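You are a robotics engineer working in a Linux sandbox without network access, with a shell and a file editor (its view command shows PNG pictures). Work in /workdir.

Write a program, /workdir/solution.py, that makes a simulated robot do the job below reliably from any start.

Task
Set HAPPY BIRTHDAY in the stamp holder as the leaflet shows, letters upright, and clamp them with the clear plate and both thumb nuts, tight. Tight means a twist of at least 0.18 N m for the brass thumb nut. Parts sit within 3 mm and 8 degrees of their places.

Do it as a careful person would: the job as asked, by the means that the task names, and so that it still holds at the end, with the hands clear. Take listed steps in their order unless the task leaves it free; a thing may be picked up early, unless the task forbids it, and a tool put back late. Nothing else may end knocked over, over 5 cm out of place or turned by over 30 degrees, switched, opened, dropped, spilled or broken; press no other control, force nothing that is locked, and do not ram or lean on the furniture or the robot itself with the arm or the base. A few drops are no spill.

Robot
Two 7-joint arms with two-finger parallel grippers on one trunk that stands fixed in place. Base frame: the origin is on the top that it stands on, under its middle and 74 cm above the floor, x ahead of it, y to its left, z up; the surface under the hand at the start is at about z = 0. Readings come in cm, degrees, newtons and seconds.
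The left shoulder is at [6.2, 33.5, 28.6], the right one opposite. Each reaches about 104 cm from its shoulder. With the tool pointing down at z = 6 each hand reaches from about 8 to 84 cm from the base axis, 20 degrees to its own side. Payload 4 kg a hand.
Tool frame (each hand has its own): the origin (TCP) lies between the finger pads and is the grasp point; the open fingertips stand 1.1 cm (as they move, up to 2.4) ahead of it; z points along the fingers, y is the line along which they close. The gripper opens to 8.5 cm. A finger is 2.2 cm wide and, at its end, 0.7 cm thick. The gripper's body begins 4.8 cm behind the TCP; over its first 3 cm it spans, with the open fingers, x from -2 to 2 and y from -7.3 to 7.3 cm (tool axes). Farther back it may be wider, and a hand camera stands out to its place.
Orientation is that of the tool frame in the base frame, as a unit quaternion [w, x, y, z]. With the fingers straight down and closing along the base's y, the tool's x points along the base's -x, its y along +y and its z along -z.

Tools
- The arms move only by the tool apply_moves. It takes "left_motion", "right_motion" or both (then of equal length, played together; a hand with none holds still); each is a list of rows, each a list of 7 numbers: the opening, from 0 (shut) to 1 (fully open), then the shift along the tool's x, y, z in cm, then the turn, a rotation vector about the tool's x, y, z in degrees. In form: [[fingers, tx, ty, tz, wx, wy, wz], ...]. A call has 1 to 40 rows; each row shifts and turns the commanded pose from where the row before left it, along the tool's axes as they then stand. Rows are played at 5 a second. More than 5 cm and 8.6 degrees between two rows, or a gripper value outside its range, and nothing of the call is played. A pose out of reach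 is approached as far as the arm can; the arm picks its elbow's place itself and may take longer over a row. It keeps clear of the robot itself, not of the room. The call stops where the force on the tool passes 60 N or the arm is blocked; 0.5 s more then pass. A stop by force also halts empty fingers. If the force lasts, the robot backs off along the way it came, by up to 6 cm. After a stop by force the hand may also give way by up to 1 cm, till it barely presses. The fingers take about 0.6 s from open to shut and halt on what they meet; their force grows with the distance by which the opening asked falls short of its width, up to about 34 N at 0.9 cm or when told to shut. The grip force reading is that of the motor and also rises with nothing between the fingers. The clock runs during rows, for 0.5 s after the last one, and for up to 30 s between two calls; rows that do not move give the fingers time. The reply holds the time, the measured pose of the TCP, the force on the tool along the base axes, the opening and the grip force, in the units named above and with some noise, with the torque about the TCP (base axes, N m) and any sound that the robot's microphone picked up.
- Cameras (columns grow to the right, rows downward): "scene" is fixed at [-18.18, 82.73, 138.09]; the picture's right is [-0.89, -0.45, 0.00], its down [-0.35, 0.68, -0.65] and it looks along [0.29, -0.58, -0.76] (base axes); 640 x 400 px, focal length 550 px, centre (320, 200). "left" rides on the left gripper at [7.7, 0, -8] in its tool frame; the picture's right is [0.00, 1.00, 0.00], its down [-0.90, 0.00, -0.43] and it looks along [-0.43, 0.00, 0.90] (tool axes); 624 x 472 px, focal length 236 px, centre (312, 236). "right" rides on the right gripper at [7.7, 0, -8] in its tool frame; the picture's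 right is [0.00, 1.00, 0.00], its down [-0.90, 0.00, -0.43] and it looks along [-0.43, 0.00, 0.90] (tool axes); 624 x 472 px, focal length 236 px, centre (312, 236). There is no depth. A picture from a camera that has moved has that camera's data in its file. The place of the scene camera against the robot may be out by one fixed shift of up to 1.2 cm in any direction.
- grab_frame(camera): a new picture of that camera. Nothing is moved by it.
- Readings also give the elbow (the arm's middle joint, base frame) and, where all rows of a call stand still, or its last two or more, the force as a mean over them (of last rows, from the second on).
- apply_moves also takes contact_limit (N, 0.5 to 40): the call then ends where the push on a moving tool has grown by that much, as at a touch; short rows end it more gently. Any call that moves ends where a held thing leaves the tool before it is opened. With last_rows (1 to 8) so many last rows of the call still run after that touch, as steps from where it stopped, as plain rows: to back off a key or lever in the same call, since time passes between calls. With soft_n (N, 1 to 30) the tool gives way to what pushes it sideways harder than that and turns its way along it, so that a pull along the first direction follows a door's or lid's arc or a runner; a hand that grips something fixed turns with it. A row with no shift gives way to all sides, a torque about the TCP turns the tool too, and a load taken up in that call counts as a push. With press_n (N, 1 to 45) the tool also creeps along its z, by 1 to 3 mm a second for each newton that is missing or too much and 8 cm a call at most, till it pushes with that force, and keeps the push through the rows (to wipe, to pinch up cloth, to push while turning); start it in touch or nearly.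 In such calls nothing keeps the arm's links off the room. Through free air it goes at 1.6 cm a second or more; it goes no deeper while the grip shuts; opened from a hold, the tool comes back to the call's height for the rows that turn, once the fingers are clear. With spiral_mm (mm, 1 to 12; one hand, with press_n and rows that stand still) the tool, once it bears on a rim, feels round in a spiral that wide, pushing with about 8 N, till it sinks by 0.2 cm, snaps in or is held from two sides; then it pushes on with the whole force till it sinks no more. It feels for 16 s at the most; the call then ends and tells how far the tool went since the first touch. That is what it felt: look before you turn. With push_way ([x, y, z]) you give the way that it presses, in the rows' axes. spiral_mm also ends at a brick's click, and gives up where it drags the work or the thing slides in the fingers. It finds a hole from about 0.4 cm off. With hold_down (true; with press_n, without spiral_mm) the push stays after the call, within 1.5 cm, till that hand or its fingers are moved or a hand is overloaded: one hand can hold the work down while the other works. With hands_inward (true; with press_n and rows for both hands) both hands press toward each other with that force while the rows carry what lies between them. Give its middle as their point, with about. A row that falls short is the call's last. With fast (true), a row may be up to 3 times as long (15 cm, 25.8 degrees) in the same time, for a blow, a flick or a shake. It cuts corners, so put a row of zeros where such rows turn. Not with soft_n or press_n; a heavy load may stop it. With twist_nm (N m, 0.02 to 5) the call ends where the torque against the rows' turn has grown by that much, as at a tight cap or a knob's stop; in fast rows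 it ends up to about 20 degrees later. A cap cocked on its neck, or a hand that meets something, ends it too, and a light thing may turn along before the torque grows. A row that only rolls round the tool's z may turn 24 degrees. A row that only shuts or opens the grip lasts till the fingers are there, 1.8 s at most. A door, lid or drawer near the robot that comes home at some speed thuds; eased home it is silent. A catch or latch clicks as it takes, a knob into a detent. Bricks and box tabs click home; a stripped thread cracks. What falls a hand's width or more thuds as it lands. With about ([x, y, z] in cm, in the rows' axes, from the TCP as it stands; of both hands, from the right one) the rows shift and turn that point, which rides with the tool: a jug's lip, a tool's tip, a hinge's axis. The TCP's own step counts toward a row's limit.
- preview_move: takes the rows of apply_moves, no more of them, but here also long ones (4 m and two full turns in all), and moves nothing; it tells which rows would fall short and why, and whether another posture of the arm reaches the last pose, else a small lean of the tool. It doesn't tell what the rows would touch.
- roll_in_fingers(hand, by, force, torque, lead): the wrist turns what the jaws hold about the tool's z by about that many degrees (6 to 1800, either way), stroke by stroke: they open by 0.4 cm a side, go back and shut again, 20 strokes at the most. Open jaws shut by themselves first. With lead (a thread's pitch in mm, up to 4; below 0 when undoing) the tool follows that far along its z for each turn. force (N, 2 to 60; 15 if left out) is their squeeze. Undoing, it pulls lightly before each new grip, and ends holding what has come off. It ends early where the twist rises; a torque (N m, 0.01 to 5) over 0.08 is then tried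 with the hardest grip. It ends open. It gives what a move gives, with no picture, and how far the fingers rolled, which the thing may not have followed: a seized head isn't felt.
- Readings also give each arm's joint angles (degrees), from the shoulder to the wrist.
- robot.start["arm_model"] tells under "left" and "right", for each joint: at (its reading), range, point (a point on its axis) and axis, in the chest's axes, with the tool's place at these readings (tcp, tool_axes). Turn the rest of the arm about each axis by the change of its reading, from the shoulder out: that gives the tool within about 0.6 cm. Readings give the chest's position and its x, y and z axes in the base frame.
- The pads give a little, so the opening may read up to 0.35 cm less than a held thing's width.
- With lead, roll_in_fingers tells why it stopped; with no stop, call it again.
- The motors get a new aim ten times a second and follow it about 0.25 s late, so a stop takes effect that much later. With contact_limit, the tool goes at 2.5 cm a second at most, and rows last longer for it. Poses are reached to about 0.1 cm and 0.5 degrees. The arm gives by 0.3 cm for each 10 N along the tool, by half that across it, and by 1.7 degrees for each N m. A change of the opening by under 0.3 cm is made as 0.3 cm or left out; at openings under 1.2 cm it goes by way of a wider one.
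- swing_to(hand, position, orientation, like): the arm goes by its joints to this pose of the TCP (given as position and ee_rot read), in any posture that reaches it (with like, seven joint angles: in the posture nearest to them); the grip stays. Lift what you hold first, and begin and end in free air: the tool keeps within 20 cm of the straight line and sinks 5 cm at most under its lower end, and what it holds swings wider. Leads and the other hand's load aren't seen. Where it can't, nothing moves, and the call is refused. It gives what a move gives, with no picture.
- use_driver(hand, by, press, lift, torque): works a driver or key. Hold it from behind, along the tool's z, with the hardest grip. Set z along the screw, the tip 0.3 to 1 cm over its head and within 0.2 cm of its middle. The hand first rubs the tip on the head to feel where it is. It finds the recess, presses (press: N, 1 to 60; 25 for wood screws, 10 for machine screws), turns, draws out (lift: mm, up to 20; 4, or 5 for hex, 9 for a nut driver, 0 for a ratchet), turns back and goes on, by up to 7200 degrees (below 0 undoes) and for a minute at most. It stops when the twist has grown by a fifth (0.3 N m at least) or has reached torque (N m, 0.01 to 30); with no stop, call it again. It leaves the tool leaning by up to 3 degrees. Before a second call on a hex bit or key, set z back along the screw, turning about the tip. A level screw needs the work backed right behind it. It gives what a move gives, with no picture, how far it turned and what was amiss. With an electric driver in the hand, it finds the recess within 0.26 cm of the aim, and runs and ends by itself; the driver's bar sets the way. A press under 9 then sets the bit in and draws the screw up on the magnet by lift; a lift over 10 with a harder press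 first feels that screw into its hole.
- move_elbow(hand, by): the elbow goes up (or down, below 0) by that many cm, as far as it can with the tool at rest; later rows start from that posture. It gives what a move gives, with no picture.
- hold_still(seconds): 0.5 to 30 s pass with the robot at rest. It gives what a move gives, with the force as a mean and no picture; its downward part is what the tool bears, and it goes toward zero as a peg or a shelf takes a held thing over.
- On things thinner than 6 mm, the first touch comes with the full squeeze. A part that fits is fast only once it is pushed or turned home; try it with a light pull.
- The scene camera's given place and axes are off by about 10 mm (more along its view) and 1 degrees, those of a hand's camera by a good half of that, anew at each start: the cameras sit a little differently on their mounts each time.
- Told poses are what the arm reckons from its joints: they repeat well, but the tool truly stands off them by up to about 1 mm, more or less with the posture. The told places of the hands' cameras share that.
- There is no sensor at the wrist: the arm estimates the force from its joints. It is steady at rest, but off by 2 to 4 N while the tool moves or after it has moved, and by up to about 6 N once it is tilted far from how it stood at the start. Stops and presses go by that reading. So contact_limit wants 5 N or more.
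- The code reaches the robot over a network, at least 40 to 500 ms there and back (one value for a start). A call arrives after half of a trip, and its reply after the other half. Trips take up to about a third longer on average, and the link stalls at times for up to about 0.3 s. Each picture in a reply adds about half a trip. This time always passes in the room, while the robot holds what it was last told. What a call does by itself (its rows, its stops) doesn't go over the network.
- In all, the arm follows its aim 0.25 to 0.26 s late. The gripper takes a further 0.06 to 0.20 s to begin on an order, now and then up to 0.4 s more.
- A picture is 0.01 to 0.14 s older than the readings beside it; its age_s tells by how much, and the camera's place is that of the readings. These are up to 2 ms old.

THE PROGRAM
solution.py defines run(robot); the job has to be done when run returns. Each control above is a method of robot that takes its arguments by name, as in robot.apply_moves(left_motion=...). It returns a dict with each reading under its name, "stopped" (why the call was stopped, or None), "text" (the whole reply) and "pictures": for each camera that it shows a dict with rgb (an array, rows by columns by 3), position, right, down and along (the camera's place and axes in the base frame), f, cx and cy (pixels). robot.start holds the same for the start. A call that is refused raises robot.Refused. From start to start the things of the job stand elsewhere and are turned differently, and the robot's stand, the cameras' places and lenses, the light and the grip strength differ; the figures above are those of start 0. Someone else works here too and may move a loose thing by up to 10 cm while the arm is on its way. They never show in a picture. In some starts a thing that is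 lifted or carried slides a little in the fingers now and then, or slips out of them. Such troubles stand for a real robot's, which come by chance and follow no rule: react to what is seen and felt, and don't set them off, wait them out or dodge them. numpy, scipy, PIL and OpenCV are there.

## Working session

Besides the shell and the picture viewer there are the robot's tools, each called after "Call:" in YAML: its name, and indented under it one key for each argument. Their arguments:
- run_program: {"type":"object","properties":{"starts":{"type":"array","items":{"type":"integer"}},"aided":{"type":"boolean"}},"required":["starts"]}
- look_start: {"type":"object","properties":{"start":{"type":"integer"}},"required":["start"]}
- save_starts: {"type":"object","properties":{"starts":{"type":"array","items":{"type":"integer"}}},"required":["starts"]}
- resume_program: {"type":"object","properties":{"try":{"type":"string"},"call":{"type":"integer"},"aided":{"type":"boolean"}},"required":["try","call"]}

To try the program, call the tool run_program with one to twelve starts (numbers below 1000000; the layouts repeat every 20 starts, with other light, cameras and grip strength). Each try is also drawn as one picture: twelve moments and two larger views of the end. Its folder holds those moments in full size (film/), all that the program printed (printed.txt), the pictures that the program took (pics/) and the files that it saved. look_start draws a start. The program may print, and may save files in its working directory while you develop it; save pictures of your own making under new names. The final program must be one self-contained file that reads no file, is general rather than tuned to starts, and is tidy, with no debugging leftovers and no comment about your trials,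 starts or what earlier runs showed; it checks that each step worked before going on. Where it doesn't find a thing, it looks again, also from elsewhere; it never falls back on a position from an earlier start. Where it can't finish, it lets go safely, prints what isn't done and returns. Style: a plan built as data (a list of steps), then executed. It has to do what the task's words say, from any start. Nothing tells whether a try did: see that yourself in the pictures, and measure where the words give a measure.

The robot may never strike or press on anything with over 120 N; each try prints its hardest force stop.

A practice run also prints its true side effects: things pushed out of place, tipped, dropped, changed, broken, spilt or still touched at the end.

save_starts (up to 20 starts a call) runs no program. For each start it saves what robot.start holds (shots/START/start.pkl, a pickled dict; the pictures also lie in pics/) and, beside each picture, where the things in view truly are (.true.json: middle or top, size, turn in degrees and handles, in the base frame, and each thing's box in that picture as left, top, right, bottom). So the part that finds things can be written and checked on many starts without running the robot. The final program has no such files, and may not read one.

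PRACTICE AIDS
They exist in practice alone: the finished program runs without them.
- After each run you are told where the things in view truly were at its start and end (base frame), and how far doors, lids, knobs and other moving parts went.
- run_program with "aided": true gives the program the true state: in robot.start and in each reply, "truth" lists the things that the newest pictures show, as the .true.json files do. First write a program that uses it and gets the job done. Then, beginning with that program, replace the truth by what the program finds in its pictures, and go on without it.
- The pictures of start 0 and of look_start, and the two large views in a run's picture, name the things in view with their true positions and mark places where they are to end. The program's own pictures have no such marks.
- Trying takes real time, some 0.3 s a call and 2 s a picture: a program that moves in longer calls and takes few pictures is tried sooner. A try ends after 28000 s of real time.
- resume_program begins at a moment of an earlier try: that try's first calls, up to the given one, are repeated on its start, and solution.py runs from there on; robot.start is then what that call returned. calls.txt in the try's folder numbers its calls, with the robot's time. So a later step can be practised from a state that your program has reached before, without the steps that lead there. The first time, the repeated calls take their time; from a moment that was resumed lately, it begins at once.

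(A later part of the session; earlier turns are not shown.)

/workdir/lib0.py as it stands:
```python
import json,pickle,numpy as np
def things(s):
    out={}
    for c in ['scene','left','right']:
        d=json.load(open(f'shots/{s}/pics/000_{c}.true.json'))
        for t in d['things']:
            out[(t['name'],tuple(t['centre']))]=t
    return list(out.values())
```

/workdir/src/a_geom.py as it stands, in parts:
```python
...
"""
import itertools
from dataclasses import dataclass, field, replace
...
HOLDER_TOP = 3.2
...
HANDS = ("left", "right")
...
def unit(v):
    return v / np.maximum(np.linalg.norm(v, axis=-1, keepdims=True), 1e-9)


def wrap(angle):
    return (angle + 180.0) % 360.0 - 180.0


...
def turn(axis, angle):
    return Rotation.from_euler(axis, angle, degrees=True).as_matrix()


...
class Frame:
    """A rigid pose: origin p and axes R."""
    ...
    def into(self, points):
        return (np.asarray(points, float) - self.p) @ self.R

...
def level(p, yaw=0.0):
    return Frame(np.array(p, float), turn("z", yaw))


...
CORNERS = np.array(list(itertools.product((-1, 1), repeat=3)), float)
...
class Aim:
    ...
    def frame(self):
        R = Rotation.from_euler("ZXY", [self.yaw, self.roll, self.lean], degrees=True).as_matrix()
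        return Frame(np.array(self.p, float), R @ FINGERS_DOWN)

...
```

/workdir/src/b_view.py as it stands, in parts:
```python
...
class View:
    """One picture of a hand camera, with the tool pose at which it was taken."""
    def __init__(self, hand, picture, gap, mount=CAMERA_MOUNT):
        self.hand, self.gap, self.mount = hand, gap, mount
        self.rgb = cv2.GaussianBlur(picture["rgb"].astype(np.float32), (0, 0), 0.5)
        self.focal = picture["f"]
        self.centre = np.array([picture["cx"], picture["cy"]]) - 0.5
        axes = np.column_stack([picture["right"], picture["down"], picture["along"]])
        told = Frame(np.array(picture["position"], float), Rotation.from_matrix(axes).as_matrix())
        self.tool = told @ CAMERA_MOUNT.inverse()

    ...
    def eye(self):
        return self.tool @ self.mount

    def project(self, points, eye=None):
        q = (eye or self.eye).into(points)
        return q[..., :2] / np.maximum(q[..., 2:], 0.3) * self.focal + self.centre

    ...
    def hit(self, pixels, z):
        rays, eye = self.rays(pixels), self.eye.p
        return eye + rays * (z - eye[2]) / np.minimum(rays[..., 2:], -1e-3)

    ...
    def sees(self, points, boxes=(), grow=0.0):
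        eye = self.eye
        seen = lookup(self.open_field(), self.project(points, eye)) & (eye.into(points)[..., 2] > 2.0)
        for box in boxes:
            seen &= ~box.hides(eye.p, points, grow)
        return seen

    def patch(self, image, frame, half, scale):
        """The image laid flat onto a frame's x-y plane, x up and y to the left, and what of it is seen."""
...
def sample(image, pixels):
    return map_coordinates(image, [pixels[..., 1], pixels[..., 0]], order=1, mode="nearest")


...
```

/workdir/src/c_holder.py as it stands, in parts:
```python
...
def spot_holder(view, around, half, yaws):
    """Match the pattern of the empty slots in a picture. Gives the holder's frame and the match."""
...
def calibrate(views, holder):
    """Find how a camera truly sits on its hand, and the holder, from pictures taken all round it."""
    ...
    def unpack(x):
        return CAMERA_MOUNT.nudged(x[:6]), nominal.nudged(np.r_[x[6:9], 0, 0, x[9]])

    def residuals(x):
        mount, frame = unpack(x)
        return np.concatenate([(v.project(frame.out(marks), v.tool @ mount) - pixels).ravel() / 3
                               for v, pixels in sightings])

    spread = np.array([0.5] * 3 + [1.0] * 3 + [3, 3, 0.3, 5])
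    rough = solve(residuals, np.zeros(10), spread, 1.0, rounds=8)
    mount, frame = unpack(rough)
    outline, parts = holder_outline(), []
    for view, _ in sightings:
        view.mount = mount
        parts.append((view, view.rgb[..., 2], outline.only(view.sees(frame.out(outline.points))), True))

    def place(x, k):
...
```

Call:
run_program:
  starts: [0,5,6,9,11,15]
  aided: true

```text
start 0: the program ran to its end; ended at 45 s after 45 calls; force stops 0; side effects: none; picture: runs/010_start0/film.png
truly, at the start (base frame, cm): letter h peg middle [43.3, 11.2, 3.5], turned 52.0 degrees; letter a peg middle [48.4, -28.8, 3.5], turned 177.0 degrees; letter p peg middle [42.1, 7.0, 3.5], turned -93.0 degrees; letter p peg middle [41.3, -38.2, 3.5], turned 57.0 degrees; letter y peg middle [37.4, 21.4, 3.5], turned -169.0 degrees; letter b peg middle [37.7, -23.5, 3.5], turned -60.0 degrees; letter i peg middle [51.0, 11.1, 1.3], turned -1.0 degrees; letter r peg middle [46.1, -22.4, 3.5], turned 33.0 degrees; letter t peg middle [37.7, 7.1, 3.5], turned -100.0 degrees; letter h peg middle [39.8, -41.6, 3.5], turned 153.0 degrees; letter d peg middle [31.1, 25.5, 3.5], turned 164.0 degrees; letter a peg middle [33.1, -6.7, 3.5], turned -52.0 degrees; letter y peg middle [30.7, -27.4, 3.5], turned -50.0 degrees; clamp plate middle [38.5, -7.0, 4.0], turned -90.0 degrees; brass thumb nut middle [46.8, -5.3, 2.4], turned -175.0 degrees; brass thumb nut middle [46.7, -12.4, 2.4], turned -154.0 degrees
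truly, at the end (base frame, cm): letter h peg middle [43.3, 11.2, 3.5], turned 52.0 degrees; letter a peg middle [48.4, -28.8, 3.5], turned 177.0 degrees; letter p peg middle [42.1, 7.0, 3.5], turned -93.0 degrees; letter p peg middle [41.3, -38.2, 3.5], turned 57.0 degrees; letter y peg middle [37.4, 21.4, 3.5], turned -169.0 degrees; letter i peg middle [51.0, 11.1, 1.3], turned -1.0 degrees; letter t peg middle [37.7, 7.1, 3.5], turned -100.0 degrees; letter h peg middle [39.8, -41.6, 3.5], turned 153.0 degrees; letter d peg middle [31.1, 25.5, 3.5], turned 164.0 degrees; letter y peg middle [30.7, -27.4, 3.5], turned -50.0 degrees; clamp plate middle [38.5, -7.0, 4.0], turned -90.0 degrees; brass thumb nut middle [46.8, -5.3, 2.4], turned -175.0 degrees; letter n peg middle [27.5, -37.8, 3.7], turned -90.0 degrees; letter e peg middle [27.5, 19.2, 3.7], turned -90.0 degrees; letter k peg middle [34.5, -28.6, 3.7], turned -90.0 degrees; label feeder middle [41.1, 69.0, 3.8], turned -90.0 degrees
{'left': -180, 'right': -180}
first [27.16666667 -7.5         3.2       ] 0.0 0.734377920627594 0.2285768985748291
CAL left [ 0.11  0.12 -0.27] [-0.24  0.9   0.9 ] [26.93  -7.     3.184] -0.08 0.95 0.7s
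CAL right [ 0.56 -0.41  0.36] [-0.1  -0.44 -0.57] [27.066 -6.961  3.223] 0.37 0.93 0.7s

start 5: the program ran to its end; ended at 66 s after 45 calls; force stops 0; side effects: none; picture: runs/010_start5/film.png
truly, at the start (base frame, cm): letter h peg middle [41.1, 27.7, 3.5], turned -149.0 degrees; letter a peg middle [49.9, -16.6, 2.0], turned -179.0 degrees; letter p peg middle [43.8, 10.1, 3.5], turned -127.0 degrees; letter p peg middle [26.3, -27.8, 3.5], turned -121.0 degrees; letter y peg middle [37.6, 40.7, 3.5], turned 158.0 degrees; letter b peg middle [46.2, -1.1, 3.5], turned -128.0 degrees; letter i peg middle [40.9, 38.8, 3.5], turned -33.0 degrees; letter r peg middle [33.7, -5.5, 3.5], turned -54.0 degrees; letter t peg middle [26.1, 21.7, 3.5], turned 8.0 degrees; letter h peg middle [40.8, -16.1, 3.5], turned 25.0 degrees; letter d peg middle [43.7, 33.6, 3.5], turned -151.0 degrees; letter a peg middle [44.4, 13.6, 3.5], turned 156.0 degrees; letter y peg middle [27.5, -9.0, 3.7], turned -90.0 degrees; clamp plate middle [38.5, 8.0, 4.0], turned -90.0 degrees; brass thumb nut middle [46.9, 24.6, 2.4], turned -167.0 degrees; brass thumb nut middle [46.8, -12.4, 2.4], turned -154.0 degrees
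truly, at the end (base frame, cm): letter h peg middle [41.1, 27.7, 3.5], turned -149.0 degrees; letter a peg middle [49.9, -16.6, 2.0], turned -179.0 degrees; letter p peg middle [43.8, 10.1, 3.5], turned -127.0 degrees; letter p peg middle [26.3, -27.8, 3.5], turned -121.0 degrees; letter y peg middle [37.6, 40.7, 3.5], turned 158.0 degrees; letter b peg middle [46.2, -1.1, 3.5], turned -128.0 degrees; letter i peg middle [40.9, 38.8, 3.5], turned -33.0 degrees; letter r peg middle [33.7, -5.5, 3.5], turned -54.0 degrees; letter t peg middle [26.1, 21.7, 3.5], turned 8.0 degrees; letter h peg middle [40.8, -16.1, 3.5], turned 25.0 degrees; letter d peg middle [43.7, 33.6, 3.5], turned -151.0 degrees; letter a peg middle [44.4, 13.6, 3.5], turned 156.0 degrees; letter y peg middle [27.5, -9.0, 3.7], turned -90.0 degrees; clamp plate middle [38.5, 8.0, 4.0], turned -90.0 degrees; brass thumb nut middle [46.9, 24.6, 2.4], turned -167.0 degrees; brass thumb nut middle [46.8, -12.4, 2.4], turned -154.0 degrees
{'left': -180, 'right': 180}
first [27.          8.33333333  3.2       ] 0.0 0.8612244725227356 0.21521472930908203
CAL left [-0.2  -0.06 -0.48] [ 0.01 -0.21 -0.19] [26.997  8.036  3.181] 0.16 0.96 0.7s
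CAL right [ 0.35 -0.21 -0.49] [-0.28 -0.2   0.35] [26.867  8.073  3.22 ] -0.47 0.96 0.9s

start 6: the program ran to its end; ended at 55 s after 45 calls; force stops 0; side effects: none; picture: runs/010_start6/film.png
truly, at the start (base frame, cm): letter h peg middle [33.1, 0.6, 3.5], turned -44.0 degrees; letter a peg middle [47.3, -22.5, 3.5], turned 16.0 degrees; letter p peg middle [45.2, 14.6, 3.5], turned 29.0 degrees; letter p peg middle [29.5, -33.0, 3.5], turned -30.0 degrees; letter y peg middle [31.5, 34.4, 2.3], turned -169.0 degrees; letter b peg middle [27.5, -18.6, 3.7], turned -90.0 degrees; letter i peg middle [25.6, 36.5, 3.5], turned 87.0 degrees; letter r peg middle [32.9, 8.8, 3.5], turned -94.0 degrees; letter t peg middle [44.8, 1.8, 3.5], turned 120.0 degrees; letter h peg middle [48.5, -10.5, 3.5], turned 57.0 degrees; letter d peg middle [37.6, 33.4, 3.5], turned -19.0 degrees; letter a peg middle [46.2, 23.9, 3.5], turned 163.0 degrees; letter y peg middle [43.6, -8.0, 3.5], turned -16.0 degrees; clamp plate middle [38.5, 3.0, 4.0], turned -90.0 degrees; brass thumb nut middle [43.5, 18.5, 2.4], turned 94.0 degrees; brass thumb nut middle [38.6, -17.2, 2.4], turned -179.0 degrees
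truly, at the end (base frame, cm): letter h peg middle [33.1, 0.6, 3.5], turned -44.0 degrees; letter a peg middle [47.3, -22.5, 3.5], turned 16.0 degrees; letter p peg middle [45.2, 14.6, 3.5], turned 29.0 degrees; letter p peg middle [29.5, -33.0, 3.5], turned -30.0 degrees; letter y peg middle [31.5, 34.4, 2.3], turned -169.0 degrees; letter b peg middle [27.5, -18.6, 3.7], turned -90.0 degrees; letter i peg middle [25.6, 36.5, 3.5], turned 87.0 degrees; letter r peg middle [32.9, 8.8, 3.5], turned -94.0 degrees; letter t peg middle [44.8, 1.8, 3.5], turned 120.0 degrees; letter h peg middle [48.5, -10.5, 3.5], turned 57.0 degrees; letter d peg middle [37.6, 33.4, 3.5], turned -19.0 degrees; letter a peg middle [46.2, 23.9, 3.5], turned 163.0 degrees; letter y peg middle [43.6, -8.0, 3.5], turned -16.0 degrees; clamp plate middle [38.5, 3.0, 4.0], turned -90.0 degrees; brass thumb nut middle [43.5, 18.5, 2.4], turned 94.0 degrees; brass thumb nut middle [38.6, -17.2, 2.4], turned -179.0 degrees
{'left': -180, 'right': 180}
first [26.66666667  3.66666667  3.2       ] 0.0 0.8613068461418152 0.2426457405090332
CAL left [-0.75 -0.15 -0.27] [-0.34  0.12  0.09] [27.016  3.039  3.25 ] 0.01 0.96 0.7s
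CAL right [ 0.21  0.02 -0.16] [-0.6  -0.64 -0.35] [26.993  3.12   3.147] 0.44 0.96 0.8s

start 9: the program ran to its end; ended at 51 s after 46 calls; force stops 0; side effects: none; picture: runs/010_start9/film.png
truly, at the start (base frame, cm): letter h peg middle [41.4, 17.9, 3.5], turned 29.0 degrees; letter a peg middle [43.3, -10.5, 3.5], turned 148.0 degrees; letter p peg middle [40.5, 3.5, 3.5], turned 151.0 degrees; letter p peg middle [36.0, -39.0, 3.5], turned -117.0 degrees; letter y peg middle [32.5, 20.5, 3.5], turned -74.0 degrees; letter b peg middle [39.8, -3.2, 3.5], turned 99.0 degrees; letter i peg middle [36.3, 35.5, 3.5], turned -161.0 degrees; letter r peg middle [27.1, -17.0, 3.5], turned 2.0 degrees; letter t peg middle [40.6, 13.4, 3.5], turned -51.0 degrees; letter h peg middle [26.2, -29.4, 3.5], turned -90.0 degrees; letter d peg middle [38.4, 28.3, 3.5], turned -40.0 degrees; letter a peg middle [28.3, -6.8, 3.5], turned -22.0 degrees; letter y peg middle [41.5, -18.7, 3.5], turned 75.0 degrees; clamp plate middle [33.5, -2.0, 4.0], turned -90.0 degrees; brass thumb nut middle [36.5, 17.0, 2.4], turned -90.0 degrees; brass thumb nut middle [33.6, -22.1, 2.4], turned -135.0 degrees
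truly, at the end (base frame, cm): letter h peg middle [41.4, 17.9, 3.5], turned 29.0 degrees; letter p peg middle [36.0, -39.0, 3.5], turned -117.0 degrees; letter y peg middle [32.5, 20.5, 3.5], turned -74.0 degrees; letter i peg middle [36.3, 35.5, 3.5], turned -161.0 degrees; letter r peg middle [27.1, -17.0, 3.5], turned 2.0 degrees; letter t peg middle [40.6, 13.4, 3.5], turned -51.0 degrees; letter h peg middle [26.2, -29.4, 3.5], turned -90.0 degrees; letter d peg middle [38.4, 28.3, 3.5], turned -40.0 degrees; letter a peg middle [28.3, -6.8, 3.5], turned -22.0 degrees; letter y peg middle [41.5, -18.7, 3.5], turned 75.0 degrees; clamp plate middle [33.5, -2.0, 4.0], turned -90.0 degrees; brass thumb nut middle [36.5, 17.0, 2.4], turned -90.0 degrees; brass thumb nut middle [33.6, -22.1, 2.4], turned -135.0 degrees; letter n peg middle [22.5, -32.8, 3.7], turned -90.0 degrees; letter k peg middle [29.5, -23.6, 3.7], turned -90.0 degrees; letter e peg middle [22.5, 24.2, 3.7], turned -90.0 degrees
{'left': -180, 'right': 180}
first [22.16666667 -1.66666667  3.2       ] 0.0 0.7777204513549805 0.2328050136566162
CAL left [-0.15 -0.19 -0.05] [ 0.21 -0.71  0.61] [21.972 -1.982  3.15 ] 0.26 0.96 0.7s
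CAL right [ 0.34  0.07 -0.32] [ 0.05 -0.05 -0.69] [21.954 -2.085  3.137] 0.52 0.94 0.7s

start 11: the program ran to its end; ended at 47 s after 46 calls; force stops 0; side effects: pressed on wallx- with the arm or base; picture: runs/010_start11/film.png
truly, at the start (base frame, cm): letter h peg middle [32.9, 11.3, 3.5], turned 174.0 degrees; letter a peg middle [37.5, -38.4, 3.5], turned -131.0 degrees; letter p peg middle [26.4, 11.6, 2.3], turned -171.0 degrees; letter p peg middle [25.9, -35.0, 3.5], turned 39.0 degrees; letter y peg middle [35.6, 27.8, 3.5], turned 13.0 degrees; letter b peg middle [41.6, -15.0, 3.5], turned 105.0 degrees; letter i peg middle [35.6, 35.9, 3.5], turned 145.0 degrees; letter r peg middle [41.9, -5.9, 3.5], turned 62.0 degrees; letter t peg middle [36.9, 17.0, 3.5], turned 69.0 degrees; letter h peg middle [37.3, -26.8, 3.5], turned -161.0 degrees; letter d peg middle [26.8, 37.8, 3.5], turned -5.0 degrees; letter a peg middle [41.4, 5.6, 3.5], turned 33.0 degrees; letter y peg middle [25.7, -22.2, 3.5], turned 137.0 degrees; clamp plate middle [33.5, -2.0, 4.0], turned -90.0 degrees; brass thumb nut middle [41.3, 14.0, 2.4], turned 79.0 degrees; brass thumb nut middle [33.4, -20.4, 2.4], turned 28.0 degrees
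truly, at the end (base frame, cm): letter h peg middle [32.9, 11.3, 3.5], turned 174.0 degrees; letter a peg middle [37.5, -38.4, 3.5], turned -131.0 degrees; letter p peg middle [26.4, 11.6, 2.3], turned -171.0 degrees; letter p peg middle [25.9, -35.0, 3.5], turned 39.0 degrees; letter y peg middle [35.6, 27.8, 3.5], turned 13.0 degrees; letter b peg middle [41.6, -15.0, 3.5], turned 105.0 degrees; letter i peg middle [35.6, 35.9, 3.5], turned 145.0 degrees; letter r peg middle [41.9, -5.9, 3.5], turned 62.0 degrees; letter t peg middle [36.9, 17.0, 3.5], turned 69.0 degrees; letter h peg middle [37.3, -26.8, 3.5], turned -161.0 degrees; letter d peg middle [26.8, 37.8, 3.5], turned -5.0 degrees; letter a peg middle [41.4, 5.6, 3.5], turned 33.0 degrees; letter y peg middle [25.7, -22.2, 3.5], turned 137.0 degrees; clamp plate middle [33.5, -2.0, 4.0], turned -90.0 degrees; brass thumb nut middle [41.3, 14.0, 2.4], turned 79.0 degrees; brass thumb nut middle [33.4, -20.4, 2.4], turned 28.0 degrees
{'left': -180, 'right': 180}
first [22.         -2.33333333  3.2       ] 0.0 0.7725090980529785 0.25521326065063477
CAL left [ 0.03  0.32 -0.39] [-0.21  0.18  0.17] [22.025 -2.021  3.196] 0.28 0.96 0.7s
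CAL right [-0.05  0.01 -0.6 ] [-0.31  0.25 -0.88] [22.189 -1.996  2.996] 0.37 0.94 0.8s

start 15: the program ran to its end; ended at 66 s after 45 calls; force stops 0; side effects: none; picture: runs/010_start15/film.png
truly, at the start (base frame, cm): letter h peg middle [37.0, 12.2, 3.5], turned -155.0 degrees; letter a peg middle [36.6, -42.3, 3.5], turned 78.0 degrees; letter p peg middle [27.6, -20.9, 3.5], turned 150.0 degrees; letter p peg middle [42.2, -40.0, 3.5], turned -87.0 degrees; letter y peg middle [38.6, 15.8, 3.5], turned -169.0 degrees; letter b peg middle [44.1, -13.0, 3.5], turned 87.0 degrees; letter i peg middle [43.7, 27.0, 3.5], turned -64.0 degrees; letter r peg middle [37.4, -21.7, 3.5], turned 125.0 degrees; letter t peg middle [27.5, 14.6, 3.7], turned -90.0 degrees; letter h peg middle [38.8, -38.5, 3.5], turned -66.0 degrees; letter a peg middle [31.8, 11.5, 3.5], turned 92.0 degrees; letter y peg middle [37.5, -25.9, 3.5], turned 67.0 degrees; clamp plate middle [38.5, -7.0, 4.0], turned -90.0 degrees; brass thumb nut middle [45.5, -6.2, 2.4], turned -66.0 degrees; brass thumb nut middle [44.1, -26.1, 2.4], turned -126.0 degrees; letter stamp leaflet middle [61.7, -10.0, 13.3], turned -90.0 degrees
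truly, at the end (base frame, cm): letter a peg middle [36.6, -42.3, 3.5], turned 78.0 degrees; letter p peg middle [27.6, -20.9, 3.5], turned 150.0 degrees; letter p peg middle [42.2, -40.0, 3.5], turned -87.0 degrees; letter b peg middle [44.1, -13.0, 3.5], turned 87.0 degrees; letter i peg middle [43.7, 27.0, 3.5], turned -64.0 degrees; letter r peg middle [37.4, -21.7, 3.5], turned 125.0 degrees; letter t peg middle [27.5, 14.6, 3.7], turned -90.0 degrees; letter h peg middle [38.8, -38.5, 3.5], turned -66.0 degrees; letter d peg middle [28.2, 32.3, 3.5], turned 173.0 degrees; letter a peg middle [31.8, 11.5, 3.5], turned 92.0 degrees; letter y peg middle [37.5, -25.9, 3.5], turned 67.0 degrees; clamp plate middle [38.5, -7.0, 4.0], turned -90.0 degrees; brass thumb nut middle [45.5, -6.2, 2.4], turned -66.0 degrees; brass thumb nut middle [44.1, -26.1, 2.4], turned -126.0 degrees; letter n peg middle [27.5, -37.8, 3.7], turned -90.0 degrees; letter e peg middle [27.5, 19.2, 3.7], turned -90.0 degrees
{'left': -180, 'right': -180}
first [25.5        -7.83333333  3.2       ] 0.0 0.7720851898193359 0.24139642715454102
CAL left [0.1  0.83 1.27] [-0.72  0.23 -0.14] [26.942 -6.989  3.255] -0.01 0.97 0.7s
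CAL right [ 0.42  0.41 -1.93] [-0.17  0.71 -0.01] [26.966 -7.023  3.208] -0.25 0.94 0.8s
```

```bash
cd /workdir; for s in 11 5; do cut -c1-200 runs/010_start$s/log.txt | sed 's/err.*dt/dt/' | grep right; echo; done; grep left runs/010_start5/log.txt | sed 's/err.*dt/dt/'
```

```text
right [ 38. -32.  28.] 60 True dt 2.6 strain 0.00 [117  -6 113 109   6  68  54] sw 6 [  9. -36.  71.]
right [24.4 -3.8 14. ] 143 False dt 2.3 strain 0.00 [175 -46  92 123  51  66  26] sw 53 [ 36. -34.  58.]
right [21.9 -0.1 17. ] 93 False dt 1.0 strain 0.00 [175 -45  92 123  51  66  27] sw 52 [ 35. -34.  59.]
right [19.7 -3.5 14. ] 33 False dt 3.0 strain 0.45 [176 -30  96 138  62  38 -64] sw 35 [ 26. -33.  65.]
right [19.2 -1.2 15. ] -17 False dt 1.0 strain 0.00 [175 -32  94 139  64  40 -66] sw 37 [ 28. -34.  65.]
right [23.  -0.  12.7] 90 False dt 1.0 strain 0.00 [176 -32  94 138  64  41 -66] sw 37 [ 28. -33.  65.]
right [34.2 -5.9 16.5] 90 True dt 2.7 strain 0.00 [172 -57  88 111  58  80 -11] sw 67 [ 41. -37.  52.]
right [ 34.3 -14.9  16.5] 90 True dt 1.5 strain 0.00 [157 -57  81 121  57  81  -7] sw 70 [ 39. -46.  52.]
right [ 34.3 -23.9  16.5] 90 True dt 1.3 strain 0.00 [140 -60  74 127  57  84   0] sw 76 [ 34. -55.  50.]
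right [ 34.4 -32.9  16.5] 90 False dt 2.1 strain 0.00 [136 -60  72 128  57  86   4] sw 77 [ 33. -57.  50.]
right [ 34.4 -41.9  16.5] 90 False dt 1.9 strain 0.00 [136 -60  72 128  57  86   6] sw 77 [ 33. -57.  50.]
right [ 35.4 -41.9  27. ] 90 False dt 1.4 strain 0.00 [100 -38  74 118  38  77  52] sw 52 [ 11. -58.  62.]

right [ 38. -32.  28.] 60 True dt 2.8 strain 0.00 [-14   5 -16 107   1  68  57] sw 2 [  9. -34.  70.]
right [29.4  6.2 14. ] 143 True dt 2.5 strain 0.00 [ 34  36 -38  98  27  55  60] sw 24 [ 27. -20.  63.]
right [26.9  9.9 17. ] 93 True dt 2.8 strain 0.00 [68 42 -2 74  9 81 21] sw 3 [17. -7. 60.]
right [24.7  6.5 14. ] 33 True dt 3.1 strain 0.22 [103  24  37 123  -4  20 -34] sw -15 [  3. -16.  67.]
right [24.1  8.9 15. ] -17 True dt 2.6 strain 0.00 [ 93  34  41  99 -26  57 -60] sw -22 [ 5. -9. 63.]
right [28.  10.  12.7] 90 True dt 3.4 strain 0.00 [ 54  36 -13  94   9  52  20] sw 9 [ 21. -14.  63.]
right [38.8  4.  16.7] 90 True dt 3.1 strain 0.00 [ 40  34 -14  88   8  59  34] sw 9 [ 24. -19.  64.]
right [38.8 -5.  16.7] 90 True dt 2.4 strain 0.00 [ 30  26 -14 102   8  53  42] sw 7 [ 22. -24.  66.]
right [ 38.7 -14.   16.7] 90 True dt 2.3 strain 0.00 [ 19  20 -14 111   6  49  53] sw 6 [ 20. -29.  68.]
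right [ 38.6 -23.   16.7] 90 True dt 2.3 strain 0.00 [  6  16 -13 118   5  47  68] sw 4 [ 17. -32.  69.]
right [ 38.5 -32.   16.7] 90 True dt 2.2 strain 0.00 [ -7  14 -10 120   4  46  84] sw 3 [ 16. -35.  69.]
right [ 39.5 -32.   27.2] 90 True dt 2.3 strain 0.00 [ -8   6 -11 106   1  67  87] sw 2 [ 11. -34.  70.]

left [35.  2. 26.] -150 True dt 2.4 strain 0.00 [ 17  24 -43  92  17  71  87] sw 20 [22. 29. 67.]
left [24.4  6.8 14. ] 30 True dt 4.8 strain 0.00 [103  25  64 125 -31  48 -49] sw -25 [ 3. 15. 66.]
left [28.8  7.7 17. ] -20 True dt 2.7 strain 0.00 [ 60  27  25 104 -17  70  -7] sw -11 [16. 17. 66.]
left [26.5 11.1 14. ] -80 True dt 4.2 strain 0.74 [ 19   8 -12 143 -46  20  92] sw 3 [12. 32. 70.]
left [28.9 10.6 15. ] -130 True dt 3.1 strain 0.00 [ 46  15   3 123  -1  42  87] sw 0 [14. 26. 69.]
left [28.   6.3 12.7] -90 True dt 2.5 strain 0.00 [ 76  22  33 121 -18  41  59] sw -12 [11. 17. 67.]
left [39.  12.1 16.7] -90 True dt 3.1 strain 0.00 [ 58  23  35 110 -16  52  75] sw -14 [15. 19. 67.]
left [39.  21.1 16.7] -90 True dt 2.2 strain 0.00 [ 48  18  36 117 -14  49  86] sw -12 [15. 23. 68.]
left [38.9 30.1 16.7] -90 True dt 2.4 strain 0.00 [ 37  16  40 121 -14  48 102] sw -12 [16. 26. 69.]
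left [38.9 39.1 16.7] -90 True dt 2.2 strain 0.00 [ 22  17  41 120 -15  48 118] sw -12 [18. 29. 69.]
left [38.9 48.1 16.7] -90 True dt 2.5 strain 0.07 [  7  21  42 115 -18  50 134] sw -15 [21. 32. 68.]
left [39.9 48.1 27.2] -90 True dt 2.2 strain 0.05 [ 13  13  46 102 -10  69 126] sw -12 [16. 31. 70.]
```

```bash
cd /workdir && python3 - <<'E'
s=open('src/c_holder.py').read()
s=s.replace("spread = np.array([0.5] * 3 + [1.0] * 3 + [3, 3, 0.3, 5])","spread = np.array([0.6, 0.6, 1.0] + [1.0] * 3 + [3, 3, 0.3, 5])")
open('src/c_holder.py','w').write(s)
E
cat > mkdata.py <<'E'
import pickle,glob,sys,os
exec(''.join(open(f'src/{n}.py').read() for n in ('a_geom','b_view','c_holder')))
os.makedirs('data',exist_ok=True)
for d in sys.argv[1:]:
    V=pickle.load(open(f'runs/{d}/views.pkl','rb'))
    truth={}
    for t,h,p,g,tr in V:
        for x in tr or []: truth[(x['name'],tuple(x['centre']))]=x
    first=View('left',V[0][2],V[0][3]); holder,_=spot_holder(first,(28,0,HOLDER_TOP),(14,20),np.arange(-40,41,4.))
    out=dict(truth=list(truth.values()),views=[],holder={})
    for h in HANDS:
        vs=[View(h,p,g) for t,hh,p,g,_ in V if hh==h and t=='cal']
        try: m,hf,share=calibrate(vs,holder)
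        except Trouble as e: print(d,h,e); continue
        print(d,h,hf.p.round(2),round(share,2)); out['holder'][h]=(hf.p,hf.R)
        out['views']+=[(t,h,p,g,(m.p,m.R)) for t,hh,p,g,_ in V if hh==h]
    pickle.dump(out,open(f'data/{d}.pkl','wb'))
E
python3 mkdata.py 009_start1 009_start6 009_start13 009_start17 010_start{0,5,6,9,11,15}
cat > dl.py <<'E'
import pickle,glob,sys,os,time
from PIL import Image
exec(''.join(open(f).read() for f in sorted(glob.glob('/workdir/src/*.py'))))
def load(d,tags=None):
    o=pickle.load(open(d if d.endswith('pkl') else f'/workdir/data/{d}.pkl','rb'))
    vs=[View(h,p,g,Frame(*m)) for t,h,p,g,m in o['views'] if not tags or t in tags]
    return vs,Frame(*o['holder']['left']),o['truth']
ALL=sorted(os.path.basename(f)[:-4] for f in glob.glob('/workdir/data/*.pkl'))
def save(ims,cols,f='/workdir/pics/tmp.png'):
    ims=[np.clip(i if i.ndim==3 else np.dstack([i]*3),0,255).astype(np.uint8) for i in ims]
    h=max(i.shape[0] for i in ims);w=max(i.shape[1] for i in ims)
    W=np.zeros((h*((len(ims)+cols-1)//cols),w*cols,3),np.uint8)
    for k,i in enumerate(ims): W[(k//cols)*h:(k//cols)*h+i.shape[0],(k%cols)*w:(k%cols)*w+i.shape[1]]=i
    Image.fromarray(W).save(f)
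E
cat > t_glyph.py <<'E'
from dl import *
P={}
for d in ALL:
    vs,holder,truth=load(d)
    for t in truth:
        if not t['name'].endswith(' peg') or t['tilt']>3: continue
        L=t['name'].split()[1].upper(); top=np.array(t['centre'])+[0,0,2.0]
        f=level(top,t['yaw']+90)
        for v in vs:
            r=v.eye.p-top
            if np.linalg.norm(r)<23 and r[2]/np.linalg.norm(r)>0.8:
                im,seen=v.patch(v.rgb,f,(1.1,1.1),50)
                if seen.all():
                    g=im[...,1]; g=g/np.percentile(g[25:-25,25:-25],85); P.setdefault(L,[]).append(g.astype(np.float32))
ims=[];G={}
for L in sorted(P):
    ref=np.mean(P[L],0)
    for it in range(4):
        al=[]
        for g in P[L]:
            r=cv2.matchTemplate(g,ref[20:-20,20:-20],cv2.TM_CCOEFF_NORMED); _,sc,_,(x,y)=cv2.minMaxLoc(r)
            if sc>0.7: al.append((cv2.warpAffine(g,np.float32([[1,0,20-x],[0,1,20-y]]),g.shape[::-1],borderMode=cv2.BORDER_REPLICATE),x-20,y-20))
        ref=np.mean([a[0] for a in al],0)
    print(L,len(P[L]),len(al),np.mean([a[1:] for a in al],0).round(1),np.std([a[1:] for a in al],0).round(1)); G[L]=ref
    ims.append(cv2.resize(ref*230,None,fx=2,fy=2,interpolation=cv2.INTER_CUBIC))
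pickle.dump(G,open('glyphs.pkl','wb')); save(ims,6)
E
python3 t_glyph.py
```

```text
009_start1 left [21.94 -7.04  3.2 ] 0.96
009_start1 right [22.01 -7.05  3.17] 0.95
009_start6 left [27.01  3.04  3.22] 0.96
009_start6 right [27.23  3.37  3.18] 0.98
009_start13 left [22.03  3.02  3.22] 0.95
009_start13 right [22.26  2.9   3.2 ] 0.95
009_start17 left [32.04 -7.    3.26] 0.96
009_start17 right [31.46 -6.83  3.19] 0.97
010_start0 left [26.93 -7.    3.18] 0.95
010_start0 right [27.07 -6.96  3.22] 0.93
010_start5 left [27.    8.04  3.18] 0.96
010_start5 right [26.87  8.07  3.22] 0.96
010_start6 left [27.02  3.04  3.25] 0.96
010_start6 right [26.99  3.12  3.15] 0.96
010_start9 left [21.97 -1.98  3.15] 0.96
010_start9 right [21.94 -2.09  3.21] 0.94
010_start11 left [22.03 -2.02  3.2 ] 0.96
010_start11 right [22.16 -2.    3.14] 0.94
010_start15 left [26.94 -6.99  3.25] 0.97
010_start15 right [26.96 -7.02  3.22] 0.94
A 48 48 [ 0. -0.] [2.2 3.1]
B 20 20 [0. 1.] [1.9 4. ]
D 16 16 [0.5 0.5] [2.2 1.8]
E 1 1 [0. 0.] [0. 0.]
H 56 56 [-0.6 -2.9] [3.6 8.2]
I 10 10 [ 0.1 -0.2] [1.9 0.9]
K 7 7 [ 0.  -0.9] [2.1 3.8]
N 1 1 [0. 0.] [0. 0.]
P 40 40 [ 2.4 -2.6] [ 5.1 10.3]
R 31 31 [0.4 0.5] [4.2 3.1]
T 21 21 [ 0.3 -0.3] [3.  2.5]
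Y 37 37 [-0.2 -1.4] [4.3 8.5]
```

View /workdir/pics/tmp.png

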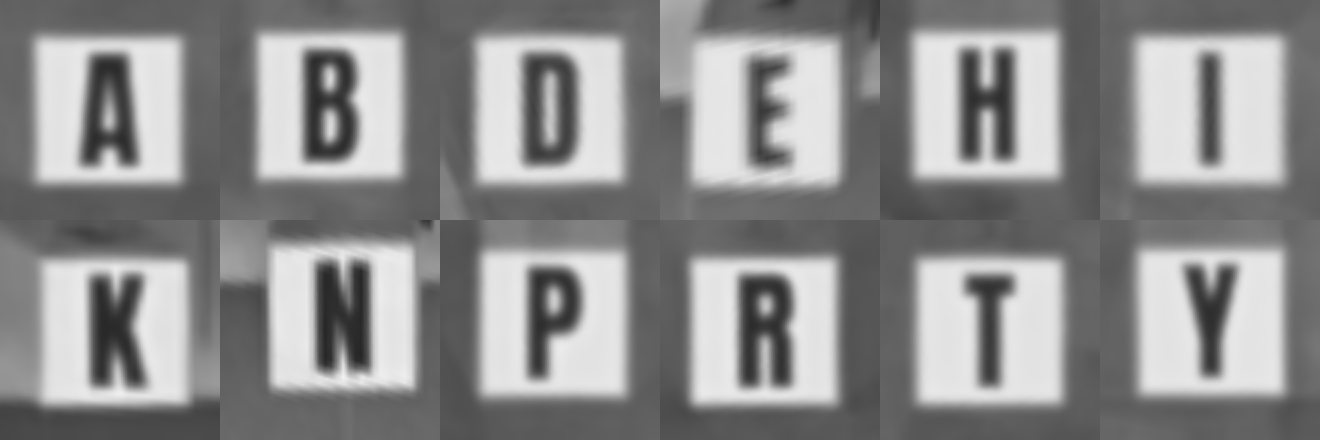

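```bash
cd /workdir && python3 - <<'E'
from lib0 import *
import glob,pickle
for s in range(20):
    T=things(s); pl=[t for t in T if 'plate' in t['name']]
    print(s,pl[0]['centre'][:2] if pl else None,[(t['name'],t['centre'],t['size']) for t in T if not any(k in t['name'] for k in (' peg','plate','nut','leaflet','holder'))])
for f in sorted(glob.glob('data/*.pkl')):
    T=pickle.load(open(f,'rb'))['truth']
    print(f,len([t for t in T if ' peg' in t['name']]),[(t['name'],t['centre'],t['size']) for t in T if not any(k in t['name'] for k in (' peg','plate','nut'))])
E
python3 - <<'E'
import pickle
for d,h in [('009_start6','right'),('009_start13','right'),('009_start17','right'),('010_start11','right')]:
    o=pickle.load(open(f'/workdir/data/{d}.pkl','rb')); o['views']=[v for v in o['views'] if v[1]!=h]; pickle.dump(o,open(f'/workdir/data/{d}.pkl','wb'))
E
```

```text
0 [38.5, -7.0] []
1 [33.5, -7.0] []
2 [38.5, 3.0] []
3 [33.5, 8.0] []
4 [33.5, -2.0] []
5 [38.5, 8.0] []
6 [38.5, 3.0] []
7 [33.5, -2.0] []
8 [33.5, 3.0] []
9 [33.5, -2.0] []
10 [38.5, 3.0] []
11 [33.5, -2.0] []
12 [43.5, -2.0] []
13 [33.5, 3.0] []
14 [38.5, 3.0] []
15 [38.5, -7.0] []
16 [43.5, 3.0] []
17 [43.5, -7.0] []
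18 [38.5, 3.0] []
19 [43.5, -12.0] []
data/009_start1.pkl 13 []
data/009_start13.pkl 13 []
data/009_start17.pkl 13 []
data/009_start6.pkl 13 [('stamp holder', [27.0, 3.0, 4.6], [22.4, 7.2, 6.1])]
data/010_start0.pkl 16 [('stamp holder', [27.0, -7.0, 4.6], [22.4, 7.2, 6.1]), ('stamp setting board', [33.0, -7.0, 1.4], [80.0, 32.0, 2.8])]
data/010_start11.pkl 13 [('stamp holder', [22.0, -2.0, 4.6], [22.4, 7.2, 6.1])]
data/010_start15.pkl 14 [('stamp holder', [27.0, -7.0, 4.6], [22.4, 7.2, 6.1]), ('stamp setting board', [33.0, -7.0, 1.4], [80.0, 32.0, 2.8])]
data/010_start5.pkl 13 []
data/010_start6.pkl 13 [('stamp holder', [27.0, 3.0, 4.6], [22.4, 7.2, 6.1])]
data/010_start9.pkl 14 []
```

```bash
cd /workdir && cat > src/d1_labels.py <<'E'


# ---------------------------------------------------------------- the pegs' labels

# The letters' strokes in mm from the label's middle, as (right, up); E, K and N are spare pegs.
STROKE_WIDTH, LETTER_HEIGHT = 2.1, 11.2
GLYPHS = {
    "A": [[(-2.0, -5.6), (-0.7, 5.6), (0.7, 5.6), (2.0, -5.6)], [(-1.5, -2.5), (1.5, -2.5)]],
    "B": [[(-1.6, -5.6), (-1.6, 5.6)], [(-1.6, 4.7), (0.7, 4.7), (1.5, 3.6), (1.5, 1.8), (0.4, 0.6), (-1.6, 0.6)],
          [(0.4, 0.6), (1.7, -0.8), (1.7, -3.5), (0.8, -4.7), (-1.6, -4.7)]],
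    "D": [[(-1.6, -5.6), (-1.6, 5.6)], [(-1.6, 4.7), (0.7, 4.7), (1.6, 3.6), (1.6, -3.6), (0.7, -4.7), (-1.6, -4.7)]],
    "E": [[(-1.1, -5.6), (-1.1, 5.6)], [(-1.1, 4.6), (1.3, 4.6)], [(-1.1, 0.2), (1.2, 0.2)],
          [(-1.1, -4.6), (1.4, -4.6)]],
    "H": [[(-1.7, -5.6), (-1.7, 5.6)], [(1.7, -5.6), (1.7, 5.6)], [(-1.7, 0.2), (1.7, 0.2)]],
    "I": [[(0.0, -5.6), (0.0, 5.6)]],
    "K": [[(-1.7, -5.6), (-1.7, 5.6)], [(1.6, 5.6), (-0.1, 0.3), (1.8, -5.6)]],
    "N": [[(-1.7, -5.6), (-1.7, 5.6)], [(1.7, -5.6), (1.7, 5.6)], [(-1.4, 5.6), (1.4, -5.6)]],
    "P": [[(-1.6, -5.6), (-1.6, 5.6)], [(-1.6, 4.7), (0.8, 4.7), (1.6, 3.6), (1.6, 1.0), (0.8, -0.1), (-1.6, -0.1)]],
    "R": [[(-1.6, -5.6), (-1.6, 5.6)], [(-1.6, 4.7), (0.8, 4.7), (1.6, 3.6), (1.6, 1.8), (0.5, 0.5), (-1.6, 0.5)],
          [(0.5, 0.5), (1.6, -0.8), (1.6, -5.6)]],
    "T": [[(0.0, -5.6), (0.0, 5.6)], [(-1.6, 4.6), (1.6, 4.6)]],
    "Y": [[(-1.7, 5.6), (0.0, -0.8), (1.7, 5.6)], [(0.0, -0.8), (0.0, -5.6)]]}
LETTERS = "".join(GLYPHS)
LABEL_STEP = 0.05
LABEL_GRID = np.stack(np.meshgrid(np.arange(13, -14, -1), np.arange(11, -12, -1), [0], indexing="ij"),
                      -1)[:, :, 0] * LABEL_STEP


def draw_glyph(letter, blur):
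    """The ink of a letter on the label's grid."""
    ink = np.zeros((200, 200), np.uint8)
    for stroke in GLYPHS[letter]:
        points = np.round((99.5 + np.multiply(stroke, (10, -10))) * 16).astype(np.int32)
        cv2.polylines(ink, [points], False, 255, round(STROKE_WIDTH * 10) - 1, cv2.LINE_AA, shift=4)
    ink[np.abs(np.arange(200) - 99.5) > LETTER_HEIGHT * 5] = 0
    return sample(cv2.GaussianBlur(ink / 255.0, (0, 0), blur * 100), 99.5 - LABEL_GRID[..., 1::-1] * 100)


@functools.lru_cache(maxsize=None)
def label_models(blur):
    """For each letter, the ways in which a picture of its label may vary: ink, paper and shading,
    sharpness, and small shifts and turns. Gives these and their least squares inverses."""
    x, y = LABEL_GRID[..., 0], LABEL_GRID[..., 1]
    models = []
    for letter in LETTERS:
        ink = draw_glyph(letter, blur)
        dx, dy = np.gradient(ink, -LABEL_STEP)
        models.append([-ink, np.ones_like(x), dx, dy, x * dy - y * dx, x, y, ink - draw_glyph(letter, blur * 1.4)])
    models = np.array(models).reshape(len(LETTERS), 8, -1).transpose(0, 2, 1)
    return models, np.linalg.pinv(models)


@dataclass(eq=False)
class Sighting:
    """A label as one picture shows it. For each letter: how ill it fits, and the yaw of its top."""
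    view: View
    p: np.ndarray
    misfit: np.ndarray
    yaws: np.ndarray

    @property
    def letter(self):
        return LETTERS[self.misfit.argmin()]

    @property
    def ray(self):
        return unit(self.p - self.view.eye.p)

    @property
    def fineness(self):
        """Pixels to a cm of the label."""
        eye = self.view.eye
        return self.view.focal / eye.into(self.p)[2] * np.sqrt(-self.ray[2] / (self.ray @ eye.R[:, 2]))


def read_label(view, frame):
    """Fit every letter, either way up, to the label that lies about in the frame's x-y plane."""
    blur = np.clip(0.95 * view.eye.into(frame.p)[2] / view.focal, 0.03, 0.12)
    models, inverses = label_models(round(float(blur), 2))
    grid = (LABEL_GRID[..., 0] + 1j * LABEL_GRID[..., 1]).ravel()
    centre = np.zeros((2, len(LETTERS), 1), complex)
    top = centre + np.array([1, -1])[:, None, None]
    for _ in range(7):
        flat = centre + top * grid
        values = sample(view.grey, view.project(frame.out(np.stack([flat.real, flat.imag, 0 * flat.real], -1))))
        fit = inverses @ values[..., None]
        ink = np.maximum(fit[:, :, 0], 1.0)
        centre += top * (np.clip(fit[:, :, 2] / ink, -0.1, 0.1) + 1j * np.clip(fit[:, :, 3] / ink, -0.1, 0.1))
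        top *= np.exp(1j * np.clip(fit[:, :, 4] / ink, -0.15, 0.15))
    fit[:, :, 2:5] = 0
    misfit = (values - (models @ fit)[..., 0]).std(-1) / np.maximum(values.std(-1), 1.0)
    misfit[(fit[:, :, 0, 0] < 0.4 * fit[:, :, 1, 0]) | (np.abs(centre[..., 0]) > 0.5)] = 1.0
    way, letters = misfit.argmin(0), np.arange(len(LETTERS))
    misfit, centre, top = misfit[way, letters], centre[way, letters, 0], top[way, letters, 0]
    best = centre[misfit.argmin()]
    return Sighting(view, frame.out([best.real, best.imag, 0]), misfit, frame.yaw + np.degrees(np.angle(top)))


def spot_labels(view, z, half=(21.0, 21.0), around=None):
    """All labels that face up at about the height z."""
    scale = 8
    plane = level([*(view.eye.p if around is None else around)[:2], z])
    flat, seen = view.patch(view.grey, plane, half, scale)
    ticks = (5 - np.arange(11)) / scale
    grid = np.stack(np.meshgrid(ticks, ticks, indexing="ij"), -1)
    yaws, scores = np.arange(0, 180, 15.0), []
    padded = cv2.copyMakeBorder(flat, 5, 5, 5, 5, cv2.BORDER_REPLICATE)
    for yaw in yaws:
        q = np.abs(grid @ turn("z", yaw)[:2, :2])
        bar = np.clip((0.6 - q[..., 0]) * 6, 0, 1) * np.clip((0.33 - q[..., 1]) * 4, 0, 1)
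        paper = (q.max(-1) < 0.7) * (1 - bar)
        light, dark = (cv2.matchTemplate(padded, (k / k.sum()).astype(np.float32), cv2.TM_CCORR) for k in (paper, bar))
        lowest = cv2.erode(flat, ((q.max(-1) < 0.66) & (q[..., 1] > 0.45)).astype(np.uint8))
        scores.append((np.minimum(light, 1.25 * lowest) - dark) / (light + 15))
    best = np.max(scores, 0) * cv2.erode(seen.astype(np.float32), np.ones((9, 9)))
    sightings = []
    for row, column in zip(*np.nonzero((best > 0.17) & (best == cv2.dilate(best, np.ones((9, 9)))))):
        p = plane.out([half[0] - (row + 0.5) / scale, half[1] - (column + 0.5) / scale, 0])
        if unit(view.eye.p - p)[2] > 0.62:
            sighting = read_label(view, level(p, yaws[np.argmax([s[row, column] for s in scores])]))
            if sighting.misfit.min() < 0.5:
                sightings.append(sighting)
    return sightings
E
sed -i 's/^import itertools/import functools\nimport itertools/' src/a_geom.py
python3 - <<'E'
s=open('/workdir/src/b_view.py').read()
s=s.replace('''        self.focal = picture["f"]''','''        self.grey = self.rgb.mean(2)
        self.focal = picture["f"]''')
open('/workdir/src/b_view.py','w').write(s)
E
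cat > t_lab.py <<'E'
from dl import *
rec=[];fp=[];miss=[]
for d in ALL:
    vs,holder,truth=load(d,('survey','cal'))
    pegs=[t for t in truth if t['name'].endswith(' peg') and t['tilt']<3]
    t0=time.time();n=0
    for v in vs:
        S=spot_labels(v,5.5); n+=1; hit=set()
        for s in S:
            m=[(np.linalg.norm(np.cross(np.array(t['centre'])+[0,0,2]-s.p,s.ray)),i) for i,t in enumerate(pegs)]
            e,i=min(m)
            if e<0.5:
                t=pegs[i];L=t['name'].split()[1].upper();k=LETTERS.index(L); hit.add(i)
                dy=wrap(s.yaws[k]-t['yaw']-90); dy=wrap(2*dy)/2 if L in 'HIN' else dy
                rec.append((d,L,s.letter,s.fineness,s.misfit[k],np.delete(s.misfit,k).min(),e,dy,s,k))
            else: fp.append((d,s.letter,s.misfit.min(),holder.into(s.p),s))
        for i,t in enumerate(pegs):
            p=np.array(t['centre'])+[0,0,2]
            if i not in hit and unit(v.eye.p-p)[2]>0.7 and v.sees(level(p).out(CORNERS*[.9,.9,0])).all(): miss.append((d,t['name'],v,p))
    print(d,'%.2fs/view'%((time.time()-t0)/n),end='; ')
print(len(rec),'fp',len(fp),'miss',len(miss))
for lo,hi in [(0,9),(9,11),(11,13),(13,15),(15,40)]:
    r=[x for x in rec if lo<=x[3]<hi]
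    if r: print(lo,hi,len(r),'wrong',[x[1]+x[2] for x in r if x[1]!=x[2]],'misfit',np.percentile([x[4] for x in r],[50,95]).round(2),'ratio',np.percentile([x[5]/x[4] for x in r],[2,10,50]).round(2),'err',np.percentile([x[6] for x in r],[50,95]).round(2),'yaw',np.percentile([abs(x[7]) for x in r],[50,95,100]).round(1))
for L in LETTERS: print(L,np.median([x[4] for x in rec if x[1]==L and x[3]>11] or [0]).round(2),end=' ')
print()
def pat(v,p): return v.patch(v.rgb,level(p),(2,2),25)[0]
fp.sort(key=lambda x:x[2])
print([(x[1],round(x[2],2),x[3][:2].round().tolist()) for x in fp[:36]])
save([pat(x[4].view,x[4].p) for x in fp[:36]]+[pat(x[2],x[3]) for x in miss[:24]],12)
E
python3 t_lab.py
```

```text
009_start1 0.68s/view; 009_start13 0.64s/view; 009_start17 0.74s/view; 009_start6 0.70s/view; 010_start0 0.73s/view; 010_start11 0.65s/view; 010_start15 0.65s/view; 010_start5 0.65s/view; 010_start6 0.66s/view; 010_start9 0.78s/view; 479 fp 10633 miss 2
0 9 62 wrong ['HR', 'DH', 'HN', 'DH', 'HR'] misfit [0.18 0.33] ratio [0.95 1.06 1.56] err [0.08 0.2 ] yaw [  0.7   2.9 176.2]
9 11 89 wrong ['BH', 'RD', 'RH', 'BD', 'BD', 'BR', 'RB', 'RD', 'RH', 'RD', 'BD', 'AB', 'RH'] misfit [0.2 0.4] ratio [0.8  0.96 1.72] err [0.08 0.21] yaw [  0.8 178.9 179.7]
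11 13 123 wrong ['RH', 'BD', 'BD', 'BD', 'HD', 'AR', 'BD'] misfit [0.15 0.39] ratio [0.81 1.09 2.23] err [0.08 0.2 ] yaw [  0.5   3.9 179.4]
13 15 104 wrong ['RH', 'BD', 'RH', 'BD'] misfit [0.14 0.28] ratio [0.99 1.36 2.23] err [0.07 0.19] yaw [0.5 1.9 5.1]
15 40 101 wrong [] misfit [0.16 0.31] ratio [1.26 1.4  2.35] err [0.06 0.18] yaw [  0.5   1.6 178.4]
A 0.17 B 0.13 D 0.17 E 0.11 H 0.17 I 0.1 K 0.18 N 0.21 P 0.13 R 0.14 T 0.1 Y 0.17 
[('E', np.float64(0.1), [0.0, 26.0]), ('E', np.float64(0.11), [0.0, 26.0]), ('E', np.float64(0.11), [1.0, 26.0]), ('E', np.float64(0.12), [0.0, 26.0]), ('N', np.float64(0.12), [0.0, -31.0]), ('K', np.float64(0.12), [7.0, -22.0]), ('E', np.float64(0.12), [1.0, 26.0]), ('E', np.float64(0.13), [0.0, 26.0]), ('E', np.float64(0.13), [0.0, 26.0]), ('E', np.float64(0.13), [1.0, 26.0]), ('K', np.float64(0.14), [7.0, -22.0]), ('E', np.float64(0.14), [1.0, 26.0]), ('E', np.float64(0.14), [0.0, 26.0]), ('N', np.float64(0.14), [0.0, -31.0]), ('E', np.float64(0.14), [1.0, 26.0]), ('E', np.float64(0.14), [0.0, 26.0]), ('E', np.float64(0.15), [0.0, 26.0]), ('D', np.float64(0.15), [-1.0, -9.0]), ('E', np.float64(0.15), [0.0, 26.0]), ('E', np.float64(0.15), [1.0, 26.0]), ('E', np.float64(0.15), [0.0, 26.0]), ('K', np.float64(0.15), [8.0, -22.0]), ('T', np.float64(0.15), [-1.0, -9.0]), ('K', np.float64(0.15), [8.0, -22.0]), ('E', np.float64(0.15), [0.0, 26.0]), ('K', np.float64(0.16), [7.0, -22.0]), ('E', np.float64(0.16), [0.0, 26.0]), ('N', np.float64(0.16), [0.0, -31.0]), ('E', np.float64(0.17), [13.0, -1.0]), ('T', np.float64(0.17), [8.0, 13.0]), ('E', np.float64(0.17), [-11.0, -0.0]), ('T', np.float64(0.17), [8.0, 13.0]), ('T', np.float64(0.17), [-0.0, 18.0]), ('D', np.float64(0.18), [-13.0, -3.0]), ('E', np.float64(0.18), [8.0, 18.0]), ('N', np.float64(0.19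), [0.0, -31.0])]<string>:603: RuntimeWarning: overflow encountered in multiply
```

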